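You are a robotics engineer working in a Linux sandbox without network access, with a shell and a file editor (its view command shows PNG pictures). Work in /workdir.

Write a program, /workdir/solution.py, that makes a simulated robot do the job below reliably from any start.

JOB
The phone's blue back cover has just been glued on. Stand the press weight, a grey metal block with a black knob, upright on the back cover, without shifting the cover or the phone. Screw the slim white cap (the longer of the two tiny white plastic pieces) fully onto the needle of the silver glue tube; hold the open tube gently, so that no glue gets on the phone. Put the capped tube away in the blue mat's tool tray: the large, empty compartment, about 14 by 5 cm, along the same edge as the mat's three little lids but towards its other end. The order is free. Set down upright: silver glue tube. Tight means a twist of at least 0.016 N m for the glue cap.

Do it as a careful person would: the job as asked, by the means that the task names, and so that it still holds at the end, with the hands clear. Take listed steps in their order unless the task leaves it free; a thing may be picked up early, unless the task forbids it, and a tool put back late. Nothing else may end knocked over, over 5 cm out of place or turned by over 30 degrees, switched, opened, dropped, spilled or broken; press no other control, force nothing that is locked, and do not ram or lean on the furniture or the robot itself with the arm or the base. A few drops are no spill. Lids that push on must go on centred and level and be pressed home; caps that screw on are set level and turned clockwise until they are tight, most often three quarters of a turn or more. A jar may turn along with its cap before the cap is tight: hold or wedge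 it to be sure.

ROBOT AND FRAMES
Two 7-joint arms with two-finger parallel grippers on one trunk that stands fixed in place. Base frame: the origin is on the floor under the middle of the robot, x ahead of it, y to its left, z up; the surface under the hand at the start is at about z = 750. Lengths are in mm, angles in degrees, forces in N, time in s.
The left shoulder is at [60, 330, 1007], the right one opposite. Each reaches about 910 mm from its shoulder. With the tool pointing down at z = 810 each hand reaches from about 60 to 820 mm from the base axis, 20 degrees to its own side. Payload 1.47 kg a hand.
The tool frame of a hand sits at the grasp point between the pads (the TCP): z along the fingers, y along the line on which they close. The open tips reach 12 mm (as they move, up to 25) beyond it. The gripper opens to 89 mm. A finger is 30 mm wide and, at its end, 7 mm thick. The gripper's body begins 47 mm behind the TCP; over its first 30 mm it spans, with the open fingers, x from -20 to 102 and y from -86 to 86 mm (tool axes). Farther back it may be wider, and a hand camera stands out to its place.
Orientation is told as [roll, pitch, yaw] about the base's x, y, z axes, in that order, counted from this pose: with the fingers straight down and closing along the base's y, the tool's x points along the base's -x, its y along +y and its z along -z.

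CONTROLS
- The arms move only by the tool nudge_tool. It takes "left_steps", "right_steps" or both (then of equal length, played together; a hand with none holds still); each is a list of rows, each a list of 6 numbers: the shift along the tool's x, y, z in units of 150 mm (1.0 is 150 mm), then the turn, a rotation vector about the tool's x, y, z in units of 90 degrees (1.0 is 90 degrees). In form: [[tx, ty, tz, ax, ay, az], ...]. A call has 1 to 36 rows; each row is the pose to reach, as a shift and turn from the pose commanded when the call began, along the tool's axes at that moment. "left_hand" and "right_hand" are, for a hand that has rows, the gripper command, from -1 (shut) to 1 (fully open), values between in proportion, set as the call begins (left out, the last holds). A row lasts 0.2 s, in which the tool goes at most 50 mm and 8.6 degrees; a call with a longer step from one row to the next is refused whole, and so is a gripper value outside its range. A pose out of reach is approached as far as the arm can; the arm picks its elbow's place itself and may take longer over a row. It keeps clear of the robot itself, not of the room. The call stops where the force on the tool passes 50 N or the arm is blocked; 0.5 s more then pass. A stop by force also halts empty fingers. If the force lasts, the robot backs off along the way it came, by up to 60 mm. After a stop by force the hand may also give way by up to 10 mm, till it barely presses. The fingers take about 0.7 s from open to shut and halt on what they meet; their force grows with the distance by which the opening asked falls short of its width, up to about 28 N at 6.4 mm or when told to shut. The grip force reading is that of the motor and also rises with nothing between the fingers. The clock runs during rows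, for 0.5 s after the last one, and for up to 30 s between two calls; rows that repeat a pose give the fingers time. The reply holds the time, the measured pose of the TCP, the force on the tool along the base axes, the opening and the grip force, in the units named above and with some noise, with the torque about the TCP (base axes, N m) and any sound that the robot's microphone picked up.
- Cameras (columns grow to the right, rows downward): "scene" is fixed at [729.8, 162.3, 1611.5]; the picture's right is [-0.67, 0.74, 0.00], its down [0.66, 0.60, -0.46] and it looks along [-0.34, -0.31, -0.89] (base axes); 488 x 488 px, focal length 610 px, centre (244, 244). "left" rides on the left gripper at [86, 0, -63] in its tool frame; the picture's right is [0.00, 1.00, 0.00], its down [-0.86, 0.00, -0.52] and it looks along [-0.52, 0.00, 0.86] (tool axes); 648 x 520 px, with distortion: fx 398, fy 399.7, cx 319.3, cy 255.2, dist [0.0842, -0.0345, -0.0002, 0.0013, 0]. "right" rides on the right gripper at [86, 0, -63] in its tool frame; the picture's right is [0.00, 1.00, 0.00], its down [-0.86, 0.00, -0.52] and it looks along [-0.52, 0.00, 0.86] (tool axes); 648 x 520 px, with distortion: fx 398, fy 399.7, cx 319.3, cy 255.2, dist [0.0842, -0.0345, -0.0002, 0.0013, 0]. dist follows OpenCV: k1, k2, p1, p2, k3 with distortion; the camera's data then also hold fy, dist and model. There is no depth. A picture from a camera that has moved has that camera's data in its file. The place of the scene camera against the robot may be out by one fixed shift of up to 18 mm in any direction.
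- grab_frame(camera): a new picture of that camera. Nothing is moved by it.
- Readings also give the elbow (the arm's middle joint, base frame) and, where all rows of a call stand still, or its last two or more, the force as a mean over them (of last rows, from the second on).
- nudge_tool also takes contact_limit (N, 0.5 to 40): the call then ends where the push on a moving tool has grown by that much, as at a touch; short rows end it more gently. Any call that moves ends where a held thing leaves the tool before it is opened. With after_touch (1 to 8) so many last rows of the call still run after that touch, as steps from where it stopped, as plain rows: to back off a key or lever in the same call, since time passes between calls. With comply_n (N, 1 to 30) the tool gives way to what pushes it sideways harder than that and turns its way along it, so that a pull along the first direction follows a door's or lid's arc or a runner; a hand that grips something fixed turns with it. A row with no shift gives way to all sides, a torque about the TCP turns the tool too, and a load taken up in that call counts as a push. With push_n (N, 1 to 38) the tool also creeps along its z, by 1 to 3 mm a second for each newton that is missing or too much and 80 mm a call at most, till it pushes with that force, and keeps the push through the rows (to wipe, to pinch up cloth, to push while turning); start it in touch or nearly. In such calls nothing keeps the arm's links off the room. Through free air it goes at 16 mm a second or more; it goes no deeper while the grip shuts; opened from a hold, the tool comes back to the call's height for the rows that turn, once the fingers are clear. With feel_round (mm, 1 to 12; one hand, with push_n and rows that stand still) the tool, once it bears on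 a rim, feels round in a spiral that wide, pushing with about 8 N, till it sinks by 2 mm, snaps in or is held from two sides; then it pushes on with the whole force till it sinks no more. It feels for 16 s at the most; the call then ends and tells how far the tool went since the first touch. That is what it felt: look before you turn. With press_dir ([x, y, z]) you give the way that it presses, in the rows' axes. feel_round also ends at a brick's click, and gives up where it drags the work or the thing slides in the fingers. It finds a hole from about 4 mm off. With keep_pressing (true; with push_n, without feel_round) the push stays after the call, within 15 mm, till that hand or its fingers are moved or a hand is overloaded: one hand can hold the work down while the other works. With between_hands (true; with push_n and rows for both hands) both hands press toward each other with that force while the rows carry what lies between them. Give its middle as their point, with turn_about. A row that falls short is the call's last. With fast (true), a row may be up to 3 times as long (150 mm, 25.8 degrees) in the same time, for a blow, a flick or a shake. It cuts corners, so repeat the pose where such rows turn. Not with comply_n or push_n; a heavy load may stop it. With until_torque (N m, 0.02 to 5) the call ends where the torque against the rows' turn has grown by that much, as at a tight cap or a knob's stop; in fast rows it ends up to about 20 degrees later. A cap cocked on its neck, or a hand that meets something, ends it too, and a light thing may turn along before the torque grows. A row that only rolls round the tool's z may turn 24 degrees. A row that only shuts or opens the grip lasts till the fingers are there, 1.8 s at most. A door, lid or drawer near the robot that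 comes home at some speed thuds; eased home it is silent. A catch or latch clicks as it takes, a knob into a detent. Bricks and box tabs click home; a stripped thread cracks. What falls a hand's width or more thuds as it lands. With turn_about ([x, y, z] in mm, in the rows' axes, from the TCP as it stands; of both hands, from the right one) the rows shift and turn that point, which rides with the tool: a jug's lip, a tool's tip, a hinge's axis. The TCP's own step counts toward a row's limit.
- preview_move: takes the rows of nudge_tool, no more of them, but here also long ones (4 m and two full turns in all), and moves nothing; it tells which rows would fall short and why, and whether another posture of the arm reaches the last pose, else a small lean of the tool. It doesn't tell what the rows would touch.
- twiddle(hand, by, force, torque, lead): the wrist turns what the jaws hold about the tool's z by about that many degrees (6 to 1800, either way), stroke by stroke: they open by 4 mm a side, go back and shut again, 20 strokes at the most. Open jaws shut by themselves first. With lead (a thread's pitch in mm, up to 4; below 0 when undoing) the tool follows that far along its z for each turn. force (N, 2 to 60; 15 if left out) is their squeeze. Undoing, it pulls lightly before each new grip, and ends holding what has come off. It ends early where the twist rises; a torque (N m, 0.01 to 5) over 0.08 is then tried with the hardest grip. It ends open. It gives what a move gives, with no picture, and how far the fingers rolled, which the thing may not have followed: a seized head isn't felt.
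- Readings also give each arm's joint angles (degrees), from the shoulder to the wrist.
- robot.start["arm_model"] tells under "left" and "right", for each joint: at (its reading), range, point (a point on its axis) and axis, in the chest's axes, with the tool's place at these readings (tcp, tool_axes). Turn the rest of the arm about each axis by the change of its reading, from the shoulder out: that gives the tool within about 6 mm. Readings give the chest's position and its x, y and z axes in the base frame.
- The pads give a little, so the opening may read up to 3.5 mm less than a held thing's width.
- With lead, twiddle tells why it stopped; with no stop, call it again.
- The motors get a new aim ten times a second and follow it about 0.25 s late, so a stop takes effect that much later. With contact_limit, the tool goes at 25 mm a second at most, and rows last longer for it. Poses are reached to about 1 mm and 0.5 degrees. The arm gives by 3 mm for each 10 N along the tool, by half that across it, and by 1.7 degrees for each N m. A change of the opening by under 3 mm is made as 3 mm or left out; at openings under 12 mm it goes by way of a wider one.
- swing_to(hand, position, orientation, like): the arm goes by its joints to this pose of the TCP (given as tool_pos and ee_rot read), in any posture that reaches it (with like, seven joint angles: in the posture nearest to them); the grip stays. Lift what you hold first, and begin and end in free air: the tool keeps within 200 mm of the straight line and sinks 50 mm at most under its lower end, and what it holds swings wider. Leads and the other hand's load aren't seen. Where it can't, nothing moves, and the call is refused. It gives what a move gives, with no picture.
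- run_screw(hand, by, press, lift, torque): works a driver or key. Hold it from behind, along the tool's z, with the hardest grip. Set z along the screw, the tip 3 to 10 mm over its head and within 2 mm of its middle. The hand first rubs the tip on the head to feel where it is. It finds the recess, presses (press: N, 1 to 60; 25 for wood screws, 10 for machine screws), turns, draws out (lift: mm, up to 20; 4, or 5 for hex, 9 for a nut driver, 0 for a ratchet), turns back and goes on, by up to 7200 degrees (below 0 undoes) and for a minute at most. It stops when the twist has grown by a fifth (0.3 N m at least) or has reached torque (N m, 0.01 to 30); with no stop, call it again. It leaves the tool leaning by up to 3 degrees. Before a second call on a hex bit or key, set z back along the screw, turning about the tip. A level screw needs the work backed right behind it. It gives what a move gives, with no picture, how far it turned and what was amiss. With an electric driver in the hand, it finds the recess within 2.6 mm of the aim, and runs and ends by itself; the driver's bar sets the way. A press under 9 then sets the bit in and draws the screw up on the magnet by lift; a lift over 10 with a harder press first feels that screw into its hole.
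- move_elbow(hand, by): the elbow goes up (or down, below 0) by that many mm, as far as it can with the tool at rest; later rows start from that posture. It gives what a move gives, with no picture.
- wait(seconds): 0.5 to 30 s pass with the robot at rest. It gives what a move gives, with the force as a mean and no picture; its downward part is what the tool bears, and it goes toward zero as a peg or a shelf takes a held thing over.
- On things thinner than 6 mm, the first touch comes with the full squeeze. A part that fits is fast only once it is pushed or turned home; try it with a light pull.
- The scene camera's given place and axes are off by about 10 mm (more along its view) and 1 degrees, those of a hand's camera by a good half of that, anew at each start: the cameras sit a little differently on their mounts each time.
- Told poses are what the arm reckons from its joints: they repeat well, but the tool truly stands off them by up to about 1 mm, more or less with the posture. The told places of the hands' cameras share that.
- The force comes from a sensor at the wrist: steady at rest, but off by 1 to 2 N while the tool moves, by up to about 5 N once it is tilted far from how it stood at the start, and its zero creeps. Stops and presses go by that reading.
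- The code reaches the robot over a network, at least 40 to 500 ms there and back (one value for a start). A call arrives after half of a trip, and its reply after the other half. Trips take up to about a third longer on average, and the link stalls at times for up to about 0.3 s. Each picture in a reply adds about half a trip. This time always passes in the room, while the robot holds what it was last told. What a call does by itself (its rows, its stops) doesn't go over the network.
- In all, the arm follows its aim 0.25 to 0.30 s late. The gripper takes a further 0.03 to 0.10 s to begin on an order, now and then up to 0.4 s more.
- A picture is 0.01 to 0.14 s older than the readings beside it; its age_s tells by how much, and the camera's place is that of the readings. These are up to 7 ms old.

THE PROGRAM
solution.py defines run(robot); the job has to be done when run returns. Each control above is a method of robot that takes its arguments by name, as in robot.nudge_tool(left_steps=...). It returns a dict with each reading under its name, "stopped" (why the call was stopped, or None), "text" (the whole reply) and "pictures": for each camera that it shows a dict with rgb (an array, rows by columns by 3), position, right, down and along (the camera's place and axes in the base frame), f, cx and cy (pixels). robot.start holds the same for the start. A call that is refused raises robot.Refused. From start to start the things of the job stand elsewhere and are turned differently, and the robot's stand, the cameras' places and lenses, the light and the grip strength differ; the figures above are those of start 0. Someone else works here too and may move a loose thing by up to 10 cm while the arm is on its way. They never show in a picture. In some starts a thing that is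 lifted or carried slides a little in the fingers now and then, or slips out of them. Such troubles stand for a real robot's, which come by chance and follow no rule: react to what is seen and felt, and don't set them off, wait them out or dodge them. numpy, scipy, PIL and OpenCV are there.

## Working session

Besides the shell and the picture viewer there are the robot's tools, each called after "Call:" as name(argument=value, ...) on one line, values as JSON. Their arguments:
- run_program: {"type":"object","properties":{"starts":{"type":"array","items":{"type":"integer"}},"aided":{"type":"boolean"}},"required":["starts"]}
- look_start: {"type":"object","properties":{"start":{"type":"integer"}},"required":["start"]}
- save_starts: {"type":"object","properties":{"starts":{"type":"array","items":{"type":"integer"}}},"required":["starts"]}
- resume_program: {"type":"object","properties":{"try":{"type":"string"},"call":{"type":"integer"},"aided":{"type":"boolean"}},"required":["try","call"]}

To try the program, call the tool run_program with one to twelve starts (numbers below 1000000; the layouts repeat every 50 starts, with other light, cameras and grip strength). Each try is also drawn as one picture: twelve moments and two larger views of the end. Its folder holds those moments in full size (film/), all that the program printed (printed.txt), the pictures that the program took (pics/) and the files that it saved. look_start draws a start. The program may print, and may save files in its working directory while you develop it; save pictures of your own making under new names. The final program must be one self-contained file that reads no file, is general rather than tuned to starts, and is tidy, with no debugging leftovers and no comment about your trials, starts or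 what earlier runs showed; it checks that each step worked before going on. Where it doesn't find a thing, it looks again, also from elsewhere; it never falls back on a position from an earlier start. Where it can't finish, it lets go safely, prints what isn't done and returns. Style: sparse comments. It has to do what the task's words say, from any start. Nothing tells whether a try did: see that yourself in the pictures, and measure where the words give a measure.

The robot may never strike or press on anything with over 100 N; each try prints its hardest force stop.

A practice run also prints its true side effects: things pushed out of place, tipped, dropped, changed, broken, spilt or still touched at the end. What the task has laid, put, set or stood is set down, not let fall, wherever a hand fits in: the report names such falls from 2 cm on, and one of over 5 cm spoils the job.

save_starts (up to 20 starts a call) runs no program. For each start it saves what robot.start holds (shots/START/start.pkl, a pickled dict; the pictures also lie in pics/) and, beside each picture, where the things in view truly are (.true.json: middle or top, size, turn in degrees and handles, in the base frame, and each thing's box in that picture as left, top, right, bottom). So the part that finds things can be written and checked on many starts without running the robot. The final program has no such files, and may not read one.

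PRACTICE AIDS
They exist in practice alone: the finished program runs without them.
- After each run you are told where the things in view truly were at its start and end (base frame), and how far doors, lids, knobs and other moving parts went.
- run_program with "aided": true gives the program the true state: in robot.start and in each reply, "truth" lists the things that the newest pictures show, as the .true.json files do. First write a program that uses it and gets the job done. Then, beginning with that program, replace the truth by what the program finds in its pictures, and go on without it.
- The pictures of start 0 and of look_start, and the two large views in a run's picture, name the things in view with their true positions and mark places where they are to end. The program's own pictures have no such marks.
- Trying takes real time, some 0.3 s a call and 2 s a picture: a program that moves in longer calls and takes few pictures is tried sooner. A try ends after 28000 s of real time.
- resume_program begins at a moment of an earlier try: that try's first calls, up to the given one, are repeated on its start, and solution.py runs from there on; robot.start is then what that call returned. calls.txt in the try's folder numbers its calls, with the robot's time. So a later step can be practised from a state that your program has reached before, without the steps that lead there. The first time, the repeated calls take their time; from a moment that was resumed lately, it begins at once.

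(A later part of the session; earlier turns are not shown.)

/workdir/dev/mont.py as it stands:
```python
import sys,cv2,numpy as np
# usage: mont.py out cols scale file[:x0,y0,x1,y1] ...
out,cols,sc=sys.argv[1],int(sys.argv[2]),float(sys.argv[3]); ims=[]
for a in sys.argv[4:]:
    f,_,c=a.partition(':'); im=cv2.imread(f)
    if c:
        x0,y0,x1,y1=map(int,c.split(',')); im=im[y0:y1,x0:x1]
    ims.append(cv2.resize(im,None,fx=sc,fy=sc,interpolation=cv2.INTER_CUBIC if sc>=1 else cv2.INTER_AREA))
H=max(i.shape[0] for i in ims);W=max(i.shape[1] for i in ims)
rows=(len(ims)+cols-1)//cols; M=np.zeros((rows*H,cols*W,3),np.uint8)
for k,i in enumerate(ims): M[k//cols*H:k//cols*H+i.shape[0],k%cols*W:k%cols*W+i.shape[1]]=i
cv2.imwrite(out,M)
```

Call:
run_program(starts=[13,33,35,31,7,28], aided=true)

```text
start 13: the program ran to its end; ended at 191 s after 122 calls; force stops 0; side effects: none; picture: runs/025_start13/film.png
truly, at the start (base frame, mm): press weight middle [754.0, -25.0, 776.0], turned 96.0 degrees; phone back cover middle [384.0, 25.0, 762.0], turned -90.0 degrees; glue tube middle [401.0, -112.0, 766.0], turned 171.0 degrees; mat tool tray top [522.0, -137.0, 753.0], turned -90.0 degrees; precision screwdriver middle [420.0, -297.0, 757.0], turned 81.0 degrees; screwdriver swivel cap middle [355.0, -286.0, 759.0], turned to 0.0 degrees (shut 0.0, open 360.0); silicone repair mat middle [410.0, -31.0, 754.0], turned -90.0 degrees; sensor ribbon middle [362.0, -18.0, 762.0]; glue cap middle [383.0, 139.0, 757.0], turned -175.0 degrees; opened phone middle [384.0, 25.0, 757.0], turned -83.0 degrees; metal opening pick middle [485.0, 105.0, 755.0], turned -90.0 degrees; dispensing tip middle [493.0, 151.0, 756.0], turned -144.0 degrees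; steel parts dish middle [635.0, -285.0, 758.0], turned -90.0 degrees; middle mat lid middle [535.0, 116.0, 759.0], turned to -0.0 degrees (shut 0.0, open 150.0); right mat lid middle [535.0, 74.0, 759.0], turned to -0.0 degrees (shut 0.0, open 150.0); yellow spudger middle [540.0, 3.0, 757.0], turned -90.0 degrees
truly, at the end (base frame, mm): press weight middle [383.0, 26.0, 788.0], turned 90.0 degrees; phone back cover middle [384.0, 25.0, 762.0], turned -90.0 degrees; glue tube middle [393.0, -119.0, 766.0], turned 169.0 degrees; mat tool tray top [522.0, -137.0, 753.0], turned -90.0 degrees; paste jar lid middle [323.0, 300.0, 769.0], turned -90.0 degrees; precision screwdriver middle [420.0, -297.0, 757.0], turned 81.0 degrees; screwdriver swivel cap middle [355.0, -286.0, 759.0], turned to 0.0 degrees (shut 0.0, open 360.0); solder paste jar middle [323.0, 300.0, 760.0], turned -90.0 degrees; stained wipe middle [358.0, 271.0, 754.0], its own corners [[363.0, 239.0, 750.0], [357.0, 232.0, 751.0], [350.0, 239.0, 752.0], [350.0, 248.0, 753.0]], 31% lying open; battery charger middle [433.0, -497.0, 758.0], turned -90.0 degrees; glue stripper motor middle [551.0, 366.0, 774.0], turned 22.0 degrees; circuit board holder middle [489.0, 275.0, 760.0], turned -102.0 degrees; charger switch middle [406.0, -549.0, 769.0], slid to 0.0 (shut 0.0, open 10.0); temperature dial middle [327.0, 584.0, 801.0], turned to 0.0 degrees (shut 0.0, open 240.0); stripper rod middle [578.0, 299.0, 773.0], turned to 0.0 degrees (shut 0.0, open 360.0); spare battery middle [550.0, -495.0, 752.0], turned -87.0 degrees
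truly, parts that move: screwdriver swivel cap turns from 0 (shut) to 360 (open) degrees: 0 at the start, 0 to 0 on the way, 0 at the end; middle mat lid turns from 0 (shut) to 150 (open) degrees: -0 at the start, -0 to -0 on the way, -0 at the end; right mat lid turns from 0 (shut) to 150 (open) degrees: -0 at the start, -0 to -0 on the way, -0 at the end; stripper switch slides from 0 (shut) to 8 (open) mm: 0 at the start, 0 to 0 on the way, 0 at the end; holder thumb screw turns from 0 (shut) to 360 (open) degrees: 0 at the start, 0 to 0 on the way, 0 at the end; holder backstop slides from 0 (shut) to 20 (open) mm: 0 at the start, 0 to 0 on the way, 0 at the end; sprung holder jaw slides from 0 (shut) to 24 (open) mm: -0 at the start, -0 to -0 on the way, -0 at the end; temperature dial turns from 0 (shut) to 240 (open) degrees: 0 at the start, 0 to 0 on the way, 0 at the end

start 33: the program crashed; ended at 10 s after 8 calls; force stops 0; side effects: none; picture: runs/025_start33/film.png
truly, at the start (base frame, mm): press weight middle [898.0, -320.0, 776.0], turned 0.0 degrees; phone back cover middle [534.0, -25.0, 762.0], turned -90.0 degrees; glue tube middle [551.0, -162.0, 766.0], turned 171.0 degrees; mat tool tray top [672.0, -187.0, 753.0], turned -90.0 degrees; screwdriver swivel cap middle [505.0, -336.0, 759.0], turned to 0.0 degrees (shut 0.0, open 360.0); paste jar lid middle [473.0, 250.0, 769.0], turned -90.0 degrees; glue cap middle [533.0, 89.0, 757.0], turned -175.0 degrees; solder paste jar middle [473.0, 250.0, 760.0], turned -90.0 degrees; stained wipe middle [508.0, 221.0, 754.0], its own corners [[513.0, 189.0, 750.0], [507.0, 182.0, 751.0], [500.0, 189.0, 752.0], [500.0, 198.0, 753.0]], 31% lying open; precision screwdriver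 middle [570.0, -347.0, 757.0], turned 81.0 degrees; opened phone middle [534.0, -25.0, 757.0], turned -83.0 degrees; sensor ribbon middle [512.0, -68.0, 762.0]; holder thumb screw middle [596.0, 232.0, 772.0], turned to 0.0 degrees (shut 0.0, open 360.0); holder backstop middle [596.0, 232.0, 760.0], slid to 0.0 (shut 0.0, open 20.0); silicone repair mat middle [560.0, -81.0, 754.0], turned -90.0 degrees; metal opening pick middle [635.0, 55.0, 755.0], turned -90.0 degrees
truly, at the end (base frame, mm): press weight middle [898.0, -320.0, 776.0], turned 0.0 degrees; phone back cover middle [534.0, -25.0, 762.0], turned -90.0 degrees; glue tube middle [551.0, -162.0, 766.0], turned 171.0 degrees; mat tool tray top [672.0, -187.0, 753.0], turned -90.0 degrees; paste jar lid middle [473.0, 250.0, 769.0], turned -90.0 degrees; screwdriver swivel cap middle [505.0, -336.0, 759.0], turned to 0.0 degrees (shut 0.0, open 360.0); solder paste jar middle [473.0, 250.0, 760.0], turned -90.0 degrees; stained wipe middle [508.0, 221.0, 754.0], its own corners [[513.0, 189.0, 750.0], [507.0, 182.0, 751.0], [500.0, 189.0, 752.0], [500.0, 198.0, 753.0]], 31% lying open; glue cap middle [533.0, 89.0, 757.0], turned -175.0 degrees; precision screwdriver middle [570.0, -347.0, 757.0], turned 81.0 degrees; holder thumb screw middle [596.0, 232.0, 772.0], turned to 0.0 degrees (shut 0.0, open 360.0); holder backstop middle [596.0, 232.0, 760.0], slid to 0.0 (shut 0.0, open 20.0); opened phone middle [534.0, -25.0, 757.0], turned -83.0 degrees; battery charger middle [583.0, -547.0, 758.0], turned -90.0 degrees; sprung holder jaw middle [642.0, 222.0, 762.0], slid to -0.0 (shut 0.0, open 24.0); metal opening pick middle [635.0, 55.0, 755.0], turned -90.0 degrees
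truly, parts that move: screwdriver swivel cap turns from 0 (shut) to 360 (open) degrees: 0 at the start, 0 to 0 on the way, 0 at the end; holder thumb screw turns from 0 (shut) to 360 (open) degrees: 0 at the start, 0 to 0 on the way, 0 at the end; holder backstop slides from 0 (shut) to 20 (open) mm: 0 at the start, 0 to 0 on the way, 0 at the end; temperature dial turns from 0 (shut) to 240 (open) degrees: 0 at the start, 0 to 0 on the way, 0 at the end; charger switch slides from 0 (shut) to 10 (open) mm: 0 at the start, 0 to 0 on the way, 0 at the end; heating plate switch slides from 0 (shut) to 10 (open) mm: 0 at the start, 0 to 0 on the way, 0 at the end; sprung holder jaw slides from 0 (shut) to 24 (open) mm: -0 at the start, -0 to -0 on the way, -0 at the end
Traceback (most recent call last):
  File "solution.py", line 488, in run
    try: _run(Spy(robot))
         ~~~~^^^^^^^^^^^^
  File "solution.py", line 450, in run
    step()
    ~~~~^^
  File "solution.py", line 265, in survey
    hand.calibrate()
    ~~~~~~~~~~~~~~^^
  File "solution.py", line 231, in calibrate
    raise Trouble(f"the {self.side} camera does not show the fingers clearly")
<run_path>.Trouble: the left camera does not show the fingers clearly

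start 35: the program ran to its end; ended at 256 s after 132 calls; force stops 0; side effects: none; picture: runs/025_start35/film.png
truly, at the start (base frame, mm): press weight middle [885.0, -232.0, 776.0], turned -171.0 degrees; phone back cover middle [534.0, 75.0, 762.0], turned -90.0 degrees; glue tube middle [551.0, -62.0, 766.0], turned 171.0 degrees; mat tool tray top [672.0, -87.0, 753.0], turned -90.0 degrees; screwdriver swivel cap middle [505.0, -236.0, 759.0], turned to 0.0 degrees (shut 0.0, open 360.0); precision screwdriver middle [570.0, -247.0, 757.0], turned 81.0 degrees; sensor ribbon middle [512.0, 32.0, 762.0]; opened phone middle [534.0, 75.0, 757.0], turned -83.0 degrees; glue cap middle [533.0, 189.0, 757.0], turned -175.0 degrees; silicone repair mat middle [560.0, 19.0, 754.0], turned -90.0 degrees; paste jar lid middle [473.0, 350.0, 769.0], turned -90.0 degrees; stained wipe middle [508.0, 321.0, 754.0], its own corners [[513.0, 289.0, 750.0], [507.0, 282.0, 751.0], [500.0, 289.0, 752.0], [500.0, 298.0, 753.0]], 31% lying open; solder paste jar middle [473.0, 350.0, 760.0], turned -90.0 degrees; battery charger middle [583.0, -447.0, 758.0], turned -90.0 degrees; metal opening pick middle [635.0, 155.0, 755.0], turned -90.0 degrees; dispensing tip middle [643.0, 201.0, 756.0], turned -144.0 degrees
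truly, at the end (base frame, mm): press weight middle [534.0, 75.0, 788.0], turned -91.0 degrees; phone back cover middle [534.0, 75.0, 762.0], turned -90.0 degrees; glue tube middle [463.0, -88.0, 766.0], turned -157.0 degrees; mat tool tray top [672.0, -87.0, 753.0], turned -90.0 degrees; paste jar lid middle [473.0, 350.0, 769.0], turned -90.0 degrees; stained wipe middle [508.0, 321.0, 754.0], its own corners [[513.0, 289.0, 750.0], [507.0, 282.0, 751.0], [500.0, 289.0, 752.0], [500.0, 298.0, 753.0]], 31% lying open; charger switch middle [556.0, -499.0, 769.0], slid to 0.0 (shut 0.0, open 10.0); battery charger middle [583.0, -447.0, 758.0], turned -90.0 degrees; precision screwdriver middle [570.0, -247.0, 757.0], turned 81.0 degrees; temperature dial middle [477.0, 634.0, 801.0], turned to 0.0 degrees (shut 0.0, open 240.0); circuit board holder middle [639.0, 325.0, 760.0], turned -102.0 degrees; glue cap middle [444.0, -112.0, 757.0], turned -172.0 degrees; glue stripper motor middle [701.0, 416.0, 774.0], turned 22.0 degrees; spare battery middle [700.0, -445.0, 752.0], turned -87.0 degrees; stripper rod middle [728.0, 349.0, 773.0], turned to 0.0 degrees (shut 0.0, open 360.0); metal opening pick middle [635.0, 155.0, 755.0], turned -90.0 degrees
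truly, parts that move: screwdriver swivel cap turns from 0 (shut) to 360 (open) degrees: 0 at the start, 0 to 0 on the way, 0 at the end; holder thumb screw turns from 0 (shut) to 360 (open) degrees: 0 at the start, 0 to 0 on the way, 0 at the end; holder backstop slides from 0 (shut) to 20 (open) mm: 0 at the start, 0 to 0 on the way, 0 at the end; temperature dial turns from 0 (shut) to 240 (open) degrees: 0 at the start, 0 to 0 on the way, 0 at the end; sprung holder jaw slides from 0 (shut) to 24 (open) mm: -0 at the start, -0 to -0 on the way, -0 at the end; stripper switch slides from 0 (shut) to 8 (open) mm: 0 at the start, 0 to 0 on the way, 0 at the end; charger switch slides from 0 (shut) to 10 (open) mm: 0 at the start, 0 to 0 on the way, 0 at the end; right mat lid turns from 0 (shut) to 150 (open) degrees: -0 at the start, -0 to -0 on the way, -0 at the end

start 31: the program crashed; ended at 8 s after 7 calls; force stops 0; side effects: none; picture: runs/025_start31/film.png
truly, at the start (base frame, mm): press weight middle [869.0, 41.0, 776.0], turned 7.0 degrees; phone back cover middle [484.0, 25.0, 762.0], turned -90.0 degrees; glue tube middle [501.0, -112.0, 766.0], turned 171.0 degrees; mat tool tray top [622.0, -137.0, 753.0], turned -90.0 degrees; paste jar lid middle [423.0, 300.0, 769.0], turned -90.0 degrees; glue cap middle [483.0, 139.0, 757.0], turned -175.0 degrees; stained wipe middle [458.0, 271.0, 754.0], its own corners [[463.0, 239.0, 750.0], [457.0, 232.0, 751.0], [450.0, 239.0, 752.0], [450.0, 248.0, 753.0]], 31% lying open; solder paste jar middle [423.0, 300.0, 760.0], turned -90.0 degrees; holder thumb screw middle [546.0, 282.0, 772.0], turned to 0.0 degrees (shut 0.0, open 360.0); holder backstop middle [546.0,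 282.0, 760.0], slid to 0.0 (shut 0.0, open 20.0); dispensing tip middle [593.0, 151.0, 756.0], turned -144.0 degrees; opened phone middle [484.0, 25.0, 757.0], turned -83.0 degrees; sprung holder jaw middle [592.0, 272.0, 762.0], slid to -0.0 (shut 0.0, open 24.0); metal opening pick middle [585.0, 105.0, 755.0], turned -90.0 degrees; circuit board holder middle [589.0, 275.0, 760.0], turned -102.0 degrees; screwdriver swivel cap middle [455.0, -286.0, 759.0], turned to 0.0 degrees (shut 0.0, open 360.0)
truly, at the end (base frame, mm): press weight middle [869.0, 41.0, 776.0], turned 7.0 degrees; phone back cover middle [484.0, 25.0, 762.0], turned -90.0 degrees; glue tube middle [501.0, -112.0, 766.0], turned 171.0 degrees; mat tool tray top [622.0, -137.0, 753.0], turned -90.0 degrees; paste jar lid middle [423.0, 300.0, 769.0], turned -90.0 degrees; solder paste jar middle [423.0, 300.0, 760.0], turned -90.0 degrees; screwdriver swivel cap middle [455.0, -286.0, 759.0], turned to 0.0 degrees (shut 0.0, open 360.0); stained wipe middle [458.0, 271.0, 754.0], its own corners [[463.0, 239.0, 750.0], [457.0, 232.0, 751.0], [450.0, 239.0, 752.0], [450.0, 248.0, 753.0]], 31% lying open; precision screwdriver middle [520.0, -297.0, 757.0], turned 81.0 degrees; temperature dial middle [427.0, 584.0, 801.0], turned to 0.0 degrees (shut 0.0, open 240.0); purple wire middle [356.0, 421.0, 713.0]; battery charger middle [533.0, -497.0, 758.0], turned -90.0 degrees; charger switch middle [506.0, -549.0, 769.0], slid to 0.0 (shut 0.0, open 10.0); circuit board holder middle [589.0, 275.0, 760.0], turned -102.0 degrees; glue stripper motor middle [651.0, 366.0, 774.0], turned 22.0 degrees; blue wire middle [361.0, 559.0, 706.0]
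truly, parts that move: holder thumb screw turns from 0 (shut) to 360 (open) degrees: 0 at the start, 0 to 0 on the way, 0 at the end; holder backstop slides from 0 (shut) to 20 (open) mm: 0 at the start, 0 to 0 on the way, 0 at the end; sprung holder jaw slides from 0 (shut) to 24 (open) mm: -0 at the start, -0 to -0 on the way, -0 at the end; screwdriver swivel cap turns from 0 (shut) to 360 (open) degrees: 0 at the start, 0 to 0 on the way, 0 at the end; temperature dial turns from 0 (shut) to 240 (open) degrees: 0 at the start, 0 to 0 on the way, 0 at the end; charger switch slides from 0 (shut) to 10 (open) mm: 0 at the start, 0 to 0 on the way, 0 at the end
Traceback (most recent call last):
  File "solution.py", line 488, in run
    try: _run(Spy(robot))
         ~~~~^^^^^^^^^^^^
  File "solution.py", line 450, in run
    step()
    ~~~~^^
  File "solution.py", line 267, in survey
    mat = find(scene, "mat", None)
  File "solution.py", line 478, in find
    DEV['calls'].append((name,[DEV['views'].index(view)],near)); t=DEV['truth'][NAMES[name]]; c=np.array(t['centre']); a=t['yaw']
                                                                   ~~~~~~~~~~~~^^^^^^^^^^^^^
KeyError: 'silicone repair mat'

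start 7: the program crashed; ended at 9 s after 7 calls; force stops 0; side effects: none; picture: runs/025_start7/film.png
truly, at the start (base frame, mm): press weight middle [855.0, -333.0, 776.0], turned -5.0 degrees; phone back cover middle [484.0, -25.0, 762.0], turned -90.0 degrees; glue tube middle [501.0, -162.0, 766.0], turned 171.0 degrees; mat tool tray top [622.0, -187.0, 753.0], turned -90.0 degrees; glue cap middle [483.0, 89.0, 757.0], turned -175.0 degrees; precision screwdriver middle [520.0, -347.0, 757.0], turned 81.0 degrees; screwdriver swivel cap middle [455.0, -336.0, 759.0], turned to 0.0 degrees (shut 0.0, open 360.0); paste jar lid middle [423.0, 250.0, 769.0], turned -90.0 degrees; stained wipe middle [458.0, 221.0, 754.0], its own corners [[463.0, 189.0, 750.0], [457.0, 182.0, 751.0], [450.0, 189.0, 752.0], [450.0, 198.0, 753.0]], 31% lying open; holder thumb screw middle [546.0, 232.0, 772.0], turned to 0.0 degrees (shut 0.0, open 360.0); opened phone middle [484.0, -25.0, 757.0], turned -83.0 degrees; solder paste jar middle [423.0, 250.0, 760.0], turned -90.0 degrees; dispensing tip middle [593.0, 101.0, 756.0], turned -144.0 degrees; metal opening pick middle [585.0, 55.0, 755.0], turned -90.0 degrees; holder backstop middle [546.0, 232.0, 760.0], slid to 0.0 (shut 0.0, open 20.0); sensor ribbon middle [462.0, -68.0, 762.0]
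truly, at the end (base frame, mm): press weight middle [855.0, -333.0, 776.0], turned -5.0 degrees; phone back cover middle [484.0, -25.0, 762.0], turned -90.0 degrees; glue tube middle [501.0, -162.0, 766.0], turned 171.0 degrees; mat tool tray top [622.0, -187.0, 753.0], turned -90.0 degrees; screwdriver swivel cap middle [455.0, -336.0, 759.0], turned to 0.0 degrees (shut 0.0, open 360.0); temperature dial middle [427.0, 534.0, 801.0], turned to 0.0 degrees (shut 0.0, open 240.0); paste jar lid middle [423.0, 250.0, 769.0], turned -90.0 degrees; precision screwdriver middle [520.0, -347.0, 757.0], turned 81.0 degrees; solder paste jar middle [423.0, 250.0, 760.0], turned -90.0 degrees; purple wire middle [356.0, 371.0, 713.0]; stained wipe middle [458.0, 221.0, 754.0], its own corners [[463.0, 189.0, 750.0], [457.0, 182.0, 751.0], [450.0, 189.0, 752.0], [450.0, 198.0, 753.0]], 31% lying open; battery charger middle [533.0, -547.0, 758.0], turned -90.0 degrees; blue wire middle [361.0, 509.0, 706.0]; orange wire middle [348.0, 501.0, 695.0]; charger switch middle [506.0, -599.0, 769.0], slid to 0.0 (shut 0.0, open 10.0); heating plate middle [520.0, 600.0, 775.0], turned -90.0 degrees
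truly, parts that move: screwdriver swivel cap turns from 0 (shut) to 360 (open) degrees: 0 at the start, 0 to 0 on the way, 0 at the end; holder thumb screw turns from 0 (shut) to 360 (open) degrees: 0 at the start, 0 to 0 on the way, 0 at the end; holder backstop slides from 0 (shut) to 20 (open) mm: 0 at the start, 0 to 0 on the way, 0 at the end; stripper switch slides from 0 (shut) to 8 (open) mm: 0 at the start, 0 to 0 on the way, 0 at the end; sprung holder jaw slides from 0 (shut) to 24 (open) mm: -0 at the start, -0 to -0 on the way, -0 at the end; charger switch slides from 0 (shut) to 10 (open) mm: 0 at the start, 0 to 0 on the way, 0 at the end; temperature dial turns from 0 (shut) to 240 (open) degrees: 0 at the start, 0 to 0 on the way, 0 at the end
Traceback (most recent call last):
  File "solution.py", line 488, in run
    try: _run(Spy(robot))
         ~~~~^^^^^^^^^^^^
  File "solution.py", line 450, in run
    step()
    ~~~~^^
  File "solution.py", line 267, in survey
    mat = find(scene, "mat", None)
  File "solution.py", line 478, in find
    DEV['calls'].append((name,[DEV['views'].index(view)],near)); t=DEV['truth'][NAMES[name]]; c=np.array(t['centre']); a=t['yaw']
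                                                                   ~~~~~~~~~~~~^^^^^^^^^^^^^
KeyError: 'silicone repair mat'

start 28: the program crashed; ended at 11 s after 9 calls; force stops 0; side effects: none; picture: runs/025_start28/film.png
truly, at the start (base frame, mm): press weight middle [666.0, -212.0, 776.0], turned -62.0 degrees; phone back cover middle [434.0, -25.0, 762.0], turned -90.0 degrees; glue tube middle [451.0, -162.0, 766.0], turned 171.0 degrees; mat tool tray top [572.0, -187.0, 753.0], turned -90.0 degrees; precision screwdriver middle [470.0, -347.0, 757.0], turned 81.0 degrees; screwdriver swivel cap middle [405.0, -336.0, 759.0], turned to 0.0 degrees (shut 0.0, open 360.0); glue cap middle [433.0, 89.0, 757.0], turned -175.0 degrees; dispensing tip middle [543.0, 101.0, 756.0], turned -144.0 degrees; metal opening pick middle [535.0, 55.0, 755.0], turned -90.0 degrees; holder thumb screw middle [496.0, 232.0, 772.0], turned to 0.0 degrees (shut 0.0, open 360.0); battery charger middle [483.0, -547.0, 758.0], turned -90.0 degrees; left mat lid middle [585.0, 108.0, 759.0], turned to -0.0 degrees (shut 0.0, open 150.0); opened phone middle [434.0, -25.0, 757.0], turned -83.0 degrees; middle mat lid middle [585.0, 66.0, 759.0], turned to -0.0 degrees (shut 0.0, open 150.0); holder backstop middle [496.0, 232.0, 760.0], slid to 0.0 (shut 0.0, open 20.0); stained wipe middle [408.0, 221.0, 754.0], its own corners [[413.0, 189.0, 750.0], [407.0, 182.0, 751.0], [400.0, 189.0, 752.0], [400.0, 198.0, 753.0]], 31% lying open
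truly, at the end (base frame, mm): press weight middle [666.0, -212.0, 776.0], turned -62.0 degrees; phone back cover middle [434.0, -25.0, 762.0], turned -90.0 degrees; glue tube middle [451.0, -162.0, 766.0], turned 171.0 degrees; mat tool tray top [572.0, -187.0, 753.0], turned -90.0 degrees; paste jar lid middle [373.0, 250.0, 769.0], turned -90.0 degrees; screwdriver swivel cap middle [405.0, -336.0, 759.0], turned to 0.0 degrees (shut 0.0, open 360.0); solder paste jar middle [373.0, 250.0, 760.0], turned -90.0 degrees; precision screwdriver middle [470.0, -347.0, 757.0], turned 81.0 degrees; holder thumb screw middle [496.0, 232.0, 772.0], turned to 0.0 degrees (shut 0.0, open 360.0); stained wipe middle [408.0, 221.0, 754.0], its own corners [[413.0, 189.0, 750.0], [407.0, 182.0, 751.0], [400.0, 189.0, 752.0], [400.0, 198.0, 753.0]], 31% lying open; holder backstop middle [496.0, 232.0, 760.0], slid to 0.0 (shut 0.0, open 20.0); stripper switch middle [588.0, 349.0, 801.0], slid to 0.0 (shut 0.0, open 8.0); sprung holder jaw middle [542.0, 222.0, 762.0], slid to -0.0 (shut 0.0, open 24.0); circuit board holder middle [539.0, 225.0, 760.0], turned -102.0 degrees; glue stripper motor middle [601.0, 316.0, 774.0], turned 22.0 degrees; battery charger middle [483.0, -547.0, 758.0], turned -90.0 degrees
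truly, parts that move: screwdriver swivel cap turns from 0 (shut) to 360 (open) degrees: 0 at the start, 0 to 0 on the way, 0 at the end; holder thumb screw turns from 0 (shut) to 360 (open) degrees: 0 at the start, 0 to 0 on the way, 0 at the end; left mat lid turns from 0 (shut) to 150 (open) degrees: -0 at the start, -0 to -0 on the way, -0 at the end; middle mat lid turns from 0 (shut) to 150 (open) degrees: -0 at the start, -0 to -0 on the way, -0 at the end; holder backstop slides from 0 (shut) to 20 (open) mm: 0 at the start, 0 to 0 on the way, 0 at the end; stripper switch slides from 0 (shut) to 8 (open) mm: 0 at the start, 0 to 0 on the way, 0 at the end; sprung holder jaw slides from 0 (shut) to 24 (open) mm: -0 at the start, -0 to -0 on the way, -0 at the end; temperature dial turns from 0 (shut) to 240 (open) degrees: 0 at the start, 0 to 0 on the way, 0 at the end
Traceback (most recent call last):
  File "solution.py", line 488, in run
    try: _run(Spy(robot))
         ~~~~^^^^^^^^^^^^
  File "solution.py", line 450, in run
    step()
    ~~~~^^
  File "solution.py", line 267, in survey
    mat = find(scene, "mat", None)
  File "solution.py", line 478, in find
    DEV['calls'].append((name,[DEV['views'].index(view)],near)); t=DEV['truth'][NAMES[name]]; c=np.array(t['centre']); a=t['yaw']
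                                                                   ~~~~~~~~~~~~^^^^^^^^^^^^^
KeyError: 'silicone repair mat'
```

```bash
cd /workdir; cat runs/025_start13/log.txt; echo; cat runs/025_start35/log.txt; ls runs/025_start13/pics | head -80; head -c 1500 runs/025_start13/calls.txt
```

```text
24 dragged r [ 402.2 -106.   782.9] h81 l-25 w 30.8 g 0.7 F [-0.3  0.  -0.3] Tz 0.0 | [400, -126, 766] y171 t90 [383, 139, 757] y-175 t92
27 squeezed r [ 402.3 -106.1  782.9] h81 l-25 w 30.4 g 3.9 F [-0.2 -0.1 -0.1] Tz 0.0 | [400, -126, 766] y171 t90 [383, 139, 757] y-175 t92
29 erect stopped in row 7 (right hand): the held thing left the tool; the r [ 402.2 -110.2  802. ] h81 l-15 w 28.5 g 0.1 F [-0.1  0.1  0.2] Tz -0.02 | [399, -124, 766] y171 t90 [383, 139, 757] y-175 t92
31 touch True r [ 402.5 -109.8  796.1] h81 l-15 w 28.5 g 0.1 F [-0.1 -0.1  0.2] Tz 0.0 | [399, -124, 766] y171 t90 [383, 139, 757] y-175 t92
45 mat True l [381.7 151.7 780.9] h-85 l45 w 21.4 g 0.1 F [0.6 0.2 0. ] Tz -0.05 | [399, -124, 766] y171 t90 [383, 139, 757] y-175 t92
49 cap lifted l [381.5 152.2 817.4] h-85 l45 w 8.6 g 27.8 F [ 0.3  0.  -0.3] Tz -0.04 | [399, -124, 766] y171 t90 [383, 139, 793] y-175 t91
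59 off [0. 1. 0.] model [-0.1  0.6  0. ] l [ 375.  -124.   897.4] h-180 l-45 w 8.2 g 27.8 F [0.3 0.2 0.1] Tz -0.04 | [399, -124, 766] y171 t90 [399, -125, 885] y88 t3
60 off [1. 0. 0.] model [0.4 0.5 0. ] l [ 374.5 -123.1  897.4] h-180 l-45 w 8.2 g 28.0 F [0.5 0.2 0. ] Tz -0.04 | [399, -124, 766] y171 t90 [398, -124, 885] y88 t3
61 off [ 0. -1.  0.] model [ 0.5 -0.3  0. ] l [ 375.6 -122.9  897.5] h-180 l-45 w 8.2 g 28.0 F [ 0.4  0.3 -0.2] Tz -0.06 | [399, -124, 766] y171 t90 [399, -123, 885] y88 t3
72 seat False l [ 376.  -123.9  858.1] h-180 l-45 w 8.2 g 28.1 F [0.7 0.1 0. ] Tz -0.02 | [399, -124, 766] y171 t90 [399, -125, 846] y88 t3
73 released l [ 375.9 -123.9  858.2] h-180 l-45 w 26.5 g 0.1 F [0.7 0.  0.2] Tz -0.01 | [399, -124, 766] y171 t90 [398, -153, 767] y-68 t110
100 knob r [747.3 -27.4 809.2] h24 l30 w 23.8 g 28.4 F [ 0.4 -1.   0.6] Tz 0.0 | [754, -25, 776] y96 t0 [384, 25, 762] y-90 t1
101 lifted r [746.9 -28.  843.6] h24 l30 w 23.8 g 27.4 F [ 0.  -0.4 -7. ] Tz 0.03 | [754, -25, 810] y96 t0 [384, 25, 762] y-90 t1
107 over r [377.7  22.5 833.5] h18 l30 w 23.8 g 27.7 F [ 0.3 -0.2 -6.7] Tz 0.02 | [385, 25, 800] y90 t0 [384, 25, 762] y-90 t1
111 down True r [376.5  22.8 822.6] h18 l30 w 23.8 g 28.0 F [ 0.1 -0.1 -6.7] Tz 0.02 | [383, 25, 789] y90 t0 [384, 25, 762] y-90 t1
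135 stroke 300 None r [ 398.  -153.   799.8] h-123 l0 w 0.0 g 23.5 F [0.1 0.1 0.4] Tz 0.0 | [399, -124, 766] y171 t90 [398, -153, 767] y-69 t110
149 stroke 600 None r [ 398.2 -152.5  795. ] h-122 l-0 w 0.0 g 22.8 F [ 0.2 -0.5  1.2] Tz 0.0 | [399, -124, 766] y171 t90 [391, -153, 767] y-173 t109
163 stroke 862 stopped in row 25 (right hand): the torque grew by the amou r [ 397.6 -153.2  809.5] h-85 l0 w 0.0 g 23.2 F [ 0.  -0.2  0.2] Tz 0.0 | [393, -119, 766] y169 t90 [380, -146, 767] y-174 t109
165 check r [ 397.8 -153.2  790.9] h-96 l0 w 0.0 g 23.1 F [0.2 0.  0.4] Tz 0.0 | [393, -119, 766] y169 t90 [380, -146, 767] y-174 t109
167 tube lifted r [ 398.2 -153.1  813.2] h-96 l-0 w 0.0 g 22.6 F [ 0.2 -0.2  0.3] Tz 0.0 | [393, -119, 766] y169 t90 [380, -146, 767] y-174 t109
178 tray False r [ 521.8 -137.   781.8] h5 l-0 w 0.0 g 23.4 F [0.  0.  0.2] Tz 0.0 | [393, -119, 766] y169 t90 [380, -146, 767] y-174 t109

41 dragged r [455.8 -76.6 782.9] h114 l-25 w 31.2 g 1.1 F [ 0.1  0.3 -0.1] Tz -0.01 | [463, -92, 766] y-156 t90 [533, 189, 757] y-175 t92
44 squeezed r [455.6 -76.4 782.9] h114 l-25 w 30.8 g 5.8 F [-0.1  0.5 -0.2] Tz -0.02 | [463, -91, 766] y-156 t90 [533, 189, 757] y-175 t92
47 erect stopped in row 11 (right hand): the held thing left the tool; th r [469.1 -88.9 820.2] h111 l6 w 28.5 g 0.0 F [-0.1  0.3 -0.1] Tz 0.0 | [462, -88, 766] y-157 t90 [533, 189, 757] y-175 t92
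52 touch False r [469.4 -89.8 803.8] h111 l6 w 28.5 g 0.0 F [0.  0.4 0. ] Tz 0.01 | [462, -88, 766] y-157 t90 [533, 189, 757] y-175 t92
68 mat True l [532.1 202.3 781.2] h-85 l45 w 21.4 g 0.1 F [-0.6  0.5  0.6] Tz 0.03 | [462, -88, 766] y-157 t90 [533, 189, 757] y-175 t92
72 cap lifted l [532.3 201.6 817.5] h-85 l45 w 8.6 g 27.8 F [-0.4  0.8 -0.3] Tz 0.02 | [462, -88, 766] y-157 t90 [533, 188, 792] y-177 t91
83 off [-2.  1.  0.] model [-1.4  0.   0. ] l [438.5 -89.9 897.9] h-180 l-45 w 8.6 g 28.2 F [-0.3  0.6  0.4] Tz -0.06 | [462, -88, 766] y-157 t90 [464, -89, 884] y88 t2
86 off [0. 0. 0.] model [-1.8 -0.1  0. ] l [436.1 -88.7 898. ] h-180 l-45 w 8.6 g 27.6 F [-0.3  0.4 -0.2] Tz -0.04 | [462, -88, 766] y-157 t90 [462, -88, 884] y88 t1
94 seat False l [436.3 -88.  859.6] h-180 l-45 w 8.6 g 28.2 F [-0.2  0.4  0.1] Tz -0.04 | [462, -88, 766] y-157 t90 [461, -88, 846] y88 t2
97 released l [436.2 -88.  859.8] h-180 l-45 w 26.5 g 0.0 F [-0.2  0.2  0. ] Tz -0.02 | [462, -88, 766] y-157 t90 [444, -112, 757] y-172 t92
128 knob r [ 874.4 -233.2  807.5] h7 l45 w 22.2 g 27.9 F [-0.2  1.   0.2] Tz 0.04 | [885, -232, 776] y-171 t0 [534, 75, 762] y-90 t1
130 lifted r [ 874.2 -234.2  840.1] h7 l45 w 22.2 g 27.6 F [-0.2  0.  -7. ] Tz -0.02 | [885, -233, 809] y-172 t1 [534, 75, 762] y-90 t1
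138 over r [533.1  64.  831.6] h88 l45 w 22.2 g 28.3 F [ 0.   0.1 -7. ] Tz 0.0 | [534, 75, 800] y-91 t1 [534, 75, 762] y-90 t1
142 down True r [534.2  64.7 820.7] h88 l45 w 22.2 g 27.6 F [-0.1 -0.3 -6.1] Tz -0.03 | [535, 75, 789] y-91 t0 [534, 75, 762] y-90 t1
170 stroke 300 None r [ 444.2 -111.5  798.9] h-120 l0 w 0.0 g 23.2 F [-0.2  0.2  0. ] Tz -0.01 | [462, -88, 766] y-157 t90 [444, -112, 757] y-172 t92
185 stroke 600 None r [ 444.4 -110.9  801.3] h-121 l0 w 0.0 g 23.0 F [0.2 0.  0. ] Tz 0.0 | [462, -88, 766] y-157 t90 [444, -112, 757] y-172 t92
201 stroke 900 None r [ 444.6 -111.7  792.2] h-120 l0 w 0.0 g 22.3 F [ 0.   0.2 -0.1] Tz -0.01 | [462, -88, 766] y-157 t90 [444, -112, 757] y-172 t92
216 stroke 1200 None r [ 444.  -112.   805.4] h-121 l-0 w 0.0 g 22.4 F [0.  0.3 0.3] Tz 0.0 | [463, -88, 766] y-157 t90 [444, -112, 757] y-172 t92
225 tube lifted r [ 444.  -111.5  894.2] h180 l-0 w 21.8 g 0.2 F [ 0.   0.2 -0.1] Tz 0.0 | [463, -88, 766] y-157 t90 [444, -112, 757] y-172 t92
240 tray False r [671.1 -86.4 863. ] h67 l-0 w 21.8 g 0.0 F [0.1 0.5 0. ] Tz -0.01 | [463, -88, 766] y-157 t90 [444, -112, 757] y-172 t92
000_left.json
000_left.png
000_right.json
000_right.png
000_scene.json
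000_scene.png
004_left.json
004_left.png
007_right.json
007_right.png
008_scene.json
008_scene.png
010_right.json
010_right.png
013_right.json
013_right.png
015_right.json
015_right.png
018_right.json
018_right.png
021_right.json
021_right.png
026_right.json
026_right.png
028_right.json
028_right.png
032_right.json
032_right.png
035_left.json
035_left.png
037_left.json
037_left.png
042_left.json
042_left.png
045_left.json
045_left.png
052_left.json
052_left.png
053_right.json
053_right.png
055_left.json
055_left.png
056_right.json
056_right.png
058_left.json
058_left.png
059_right.json
059_right.png
066_left.json
066_left.png
067_right.json
067_right.png
069_left.json
069_left.png
075_right.json
075_right.png
079_right.json
079_right.png
081_right.json
081_right.png
084_right.json
084_right.png
086_right.json
086_right.png
093_right.json
093_right.png
096_right.json
096_right.png
100_right.json
100_right.png
105_right.json
105_right.png
107_right.json
107_right.png
110_right.json
110_right.png
114_right.json
114_right.png
121_right.json
121_right.png
1 2.0 s swing_to
2 3.9 s swing_to
3 4.7 s nudge_tool
4 4.8 s grab_frame
5 6.0 s nudge_tool
6 6.0 s grab_frame
7 6.4 s grab_frame
8 11.2 s nudge_tool
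9 11.3 s grab_frame
10 15.6 s nudge_tool
11 15.7 s grab_frame
12 18.4 s nudge_tool
13 18.4 s grab_frame
14 21.1 s nudge_tool
15 21.1 s grab_frame
16 22.4 s nudge_tool
17 24.4 s nudge_tool
18 24.4 s grab_frame
19 25.7 s nudge_tool
20 26.9 s nudge_tool
21 28.9 s nudge_tool
22 29.0 s grab_frame
23 31.0 s nudge_tool
24 31.1 s grab_frame
25 32.4 s nudge_tool
26 37.0 s nudge_tool
27 37.1 s grab_frame
28 40.0 s nudge_tool
29 40.0 s grab_frame
30 41.5 s nudge_tool
31 41.6 s grab_frame
32 43.2 s nudge_tool
33 45.4 s nudge_tool
34 46.2 s nudge_tool
35 46.3 s grab_frame
36 47.5 s nudge_tool
37 49.0 s nudge_tool
38 49.0 s grab_frame
39 51.3 s nudge_tool
40 56.5 s nudge_tool
41 57.4 s nudge_tool
42 58.8 s nudge_tool
43 58.8 s grab_frame
44 59.0 s grab_frame
45 59.8 s nudge_tool
46 59.9 s grab_frame
47 60.0 s grab_frame
48 60.9 s nudge_tool
49 61.0 s grab_frame
50 61.1 s grab_frame
51 62.0 s nudge_tool
52 63.8 s nudge_tool
53 69.0 s nudge_tool
54 71.8 s nudge_tool
55 71.9 s grab_frame
56 72.0 s grab_frame
57 73.3 s nudge_tool
58 73.4 s grab_frame
59 75.2 s nudge_tool
60 77.9 s nudge_tool
61 82.5 s nudge_tool
62 82.6 s grab_frame
63 85.2 s nudge_tool
64 89.9 s nudge_tool
65 90.0 s grab_frame
66 94.0 s nudge_tool
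67 94.1 s grab_frame
68 95.4 s nudge_tool
69 95.5 s grab_frame
70 98.0 s nudge_tool
71 98.0 s grab_frame
72 99.5 s nudge_tool
73 101.3
```

View /workdir/runs/025_start13/film.png

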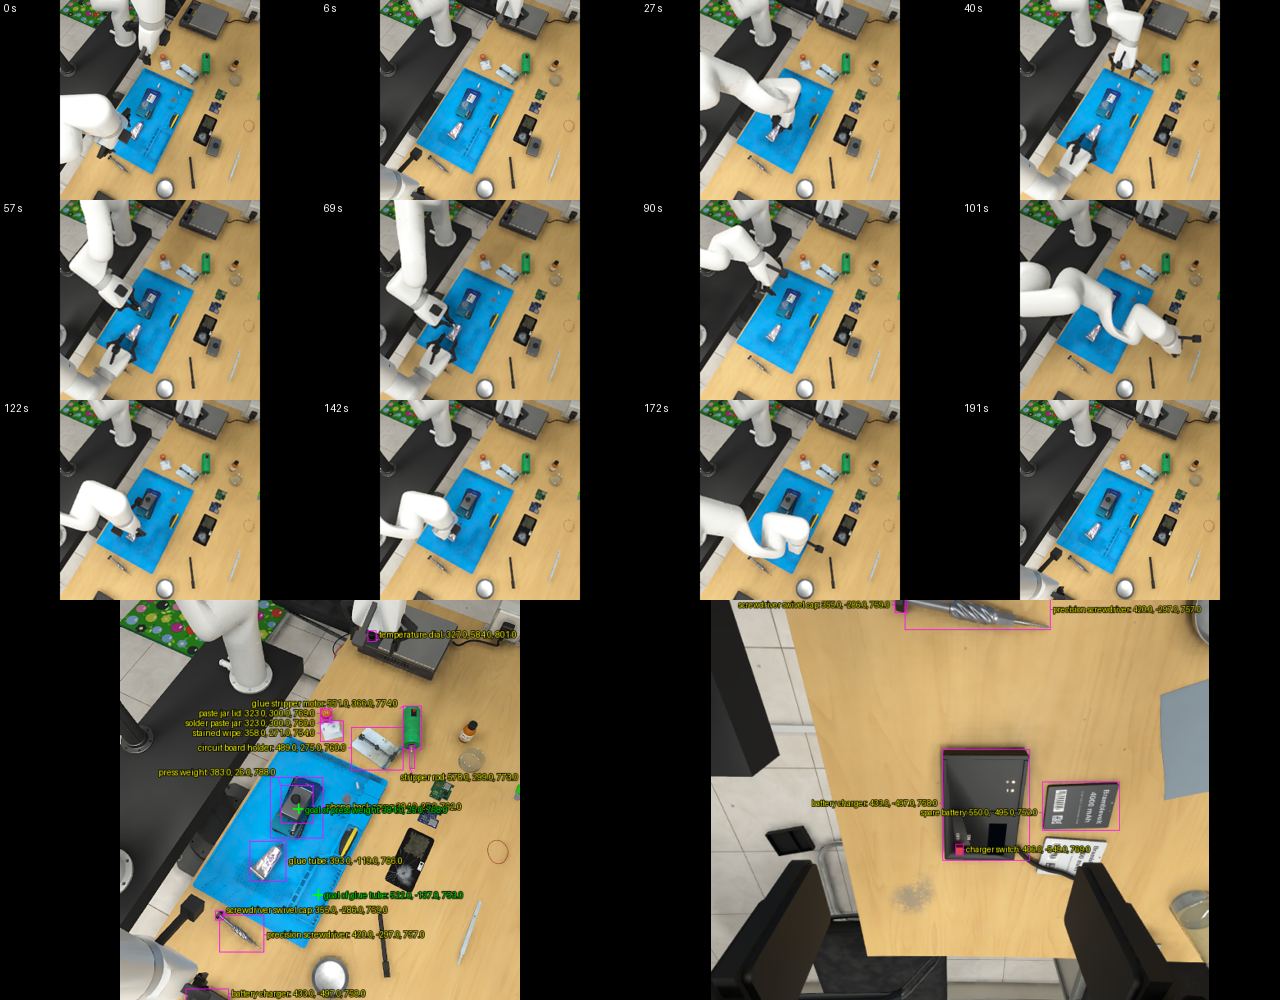

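```bash
cd /workdir; rm -f pics/m.png; ls runs/025_start35/pics | grep png | head -30 | tr '\n' ' '; python3 dev/mont.py pics/m.png 3 0.66 runs/025_start13/pics/015_right.png runs/025_start13/pics/018_right.png runs/025_start13/pics/022_right.png runs/024_start0/pics/015_right.png runs/024_start0/pics/018_right.png runs/024_start0/pics/022_right.png 2>&1 | tail -1; ls runs/024_start0/pics | grep png | head -14 | tr '\n' ' '; cat runs/024_start0/log.txt | head -5; wc -l dev/e*.py; grep -n -i "neck\|nozzle\|shoulder" dev/e*.py | head -20
```

```text
000_left.png 000_right.png 000_scene.png 005_left.png 007_left.png 010_right.png 011_scene.png 014_right.png 016_right.png 019_right.png 022_right.png 024_right.png 027_right.png 030_right.png 036_right.png 038_right.png 042_right.png 045_left.png 047_left.png 052_left.png 055_left.png 062_left.png 063_right.png 066_left.png 067_right.png 072_left.png 073_right.png 075_left.png 081_right.png 085_right.png 
000_left.png 000_right.png 000_scene.png 004_left.png 007_right.png 008_scene.png 010_right.png 013_right.png 015_right.png 018_right.png 021_right.png 027_right.png 029_right.png 033_right.png 25 dragged r [ 500.7 -111.7  783.4] h81 l-25 w 31.2 g 0.9 F [ 0.1 -0.5  0.2] Tz -0.01 | [498, -128, 766] y170 t90 [483, 139, 757] y-175 t92
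28 squeezed r [ 500.7 -111.6  783.4] h81 l-25 w 30.8 g 5.6 F [ 0.  -0.1 -0.1] Tz -0.01 | [498, -128, 766] y170 t90 [483, 139, 757] y-175 t92
33 erect None r [ 490.8 -193.3  826.9] h90 l65 w 30.8 g 5.3 F [-0.5 -0.1 -0.2] Tz -0.07 | [492, -177, 810] y180 t0 [483, 139, 757] y-175 t92
34 touch True r [ 490.9 -193.1  822.6] h90 l65 w 30.8 g 5.9 F [-0.5 -0.2  0.5] Tz -0.07 | [492, -177, 806] y180 t0 [483, 139, 757] y-175 t92
46 mat True l [481.3 151.8 781.2] h-85 l45 w 21.6 g 0.1 F [-0.2  0.2  0.6] Tz -0.02 | [491, -177, 806] y180 t0 [483, 139, 757] y-175 t92
   18 dev/e1.py
   11 dev/e10.py
   17 dev/e11.py
   17 dev/e12.py
   11 dev/e13.py
   17 dev/e14.py
   29 dev/e15.py
   22 dev/e2.py
   21 dev/e3.py
   24 dev/e4.py
   16 dev/e5.py
   17 dev/e6.py
   24 dev/e7.py
   15 dev/e8.py
   26 dev/e9.py
   71 dev/explib.py
  356 total
```

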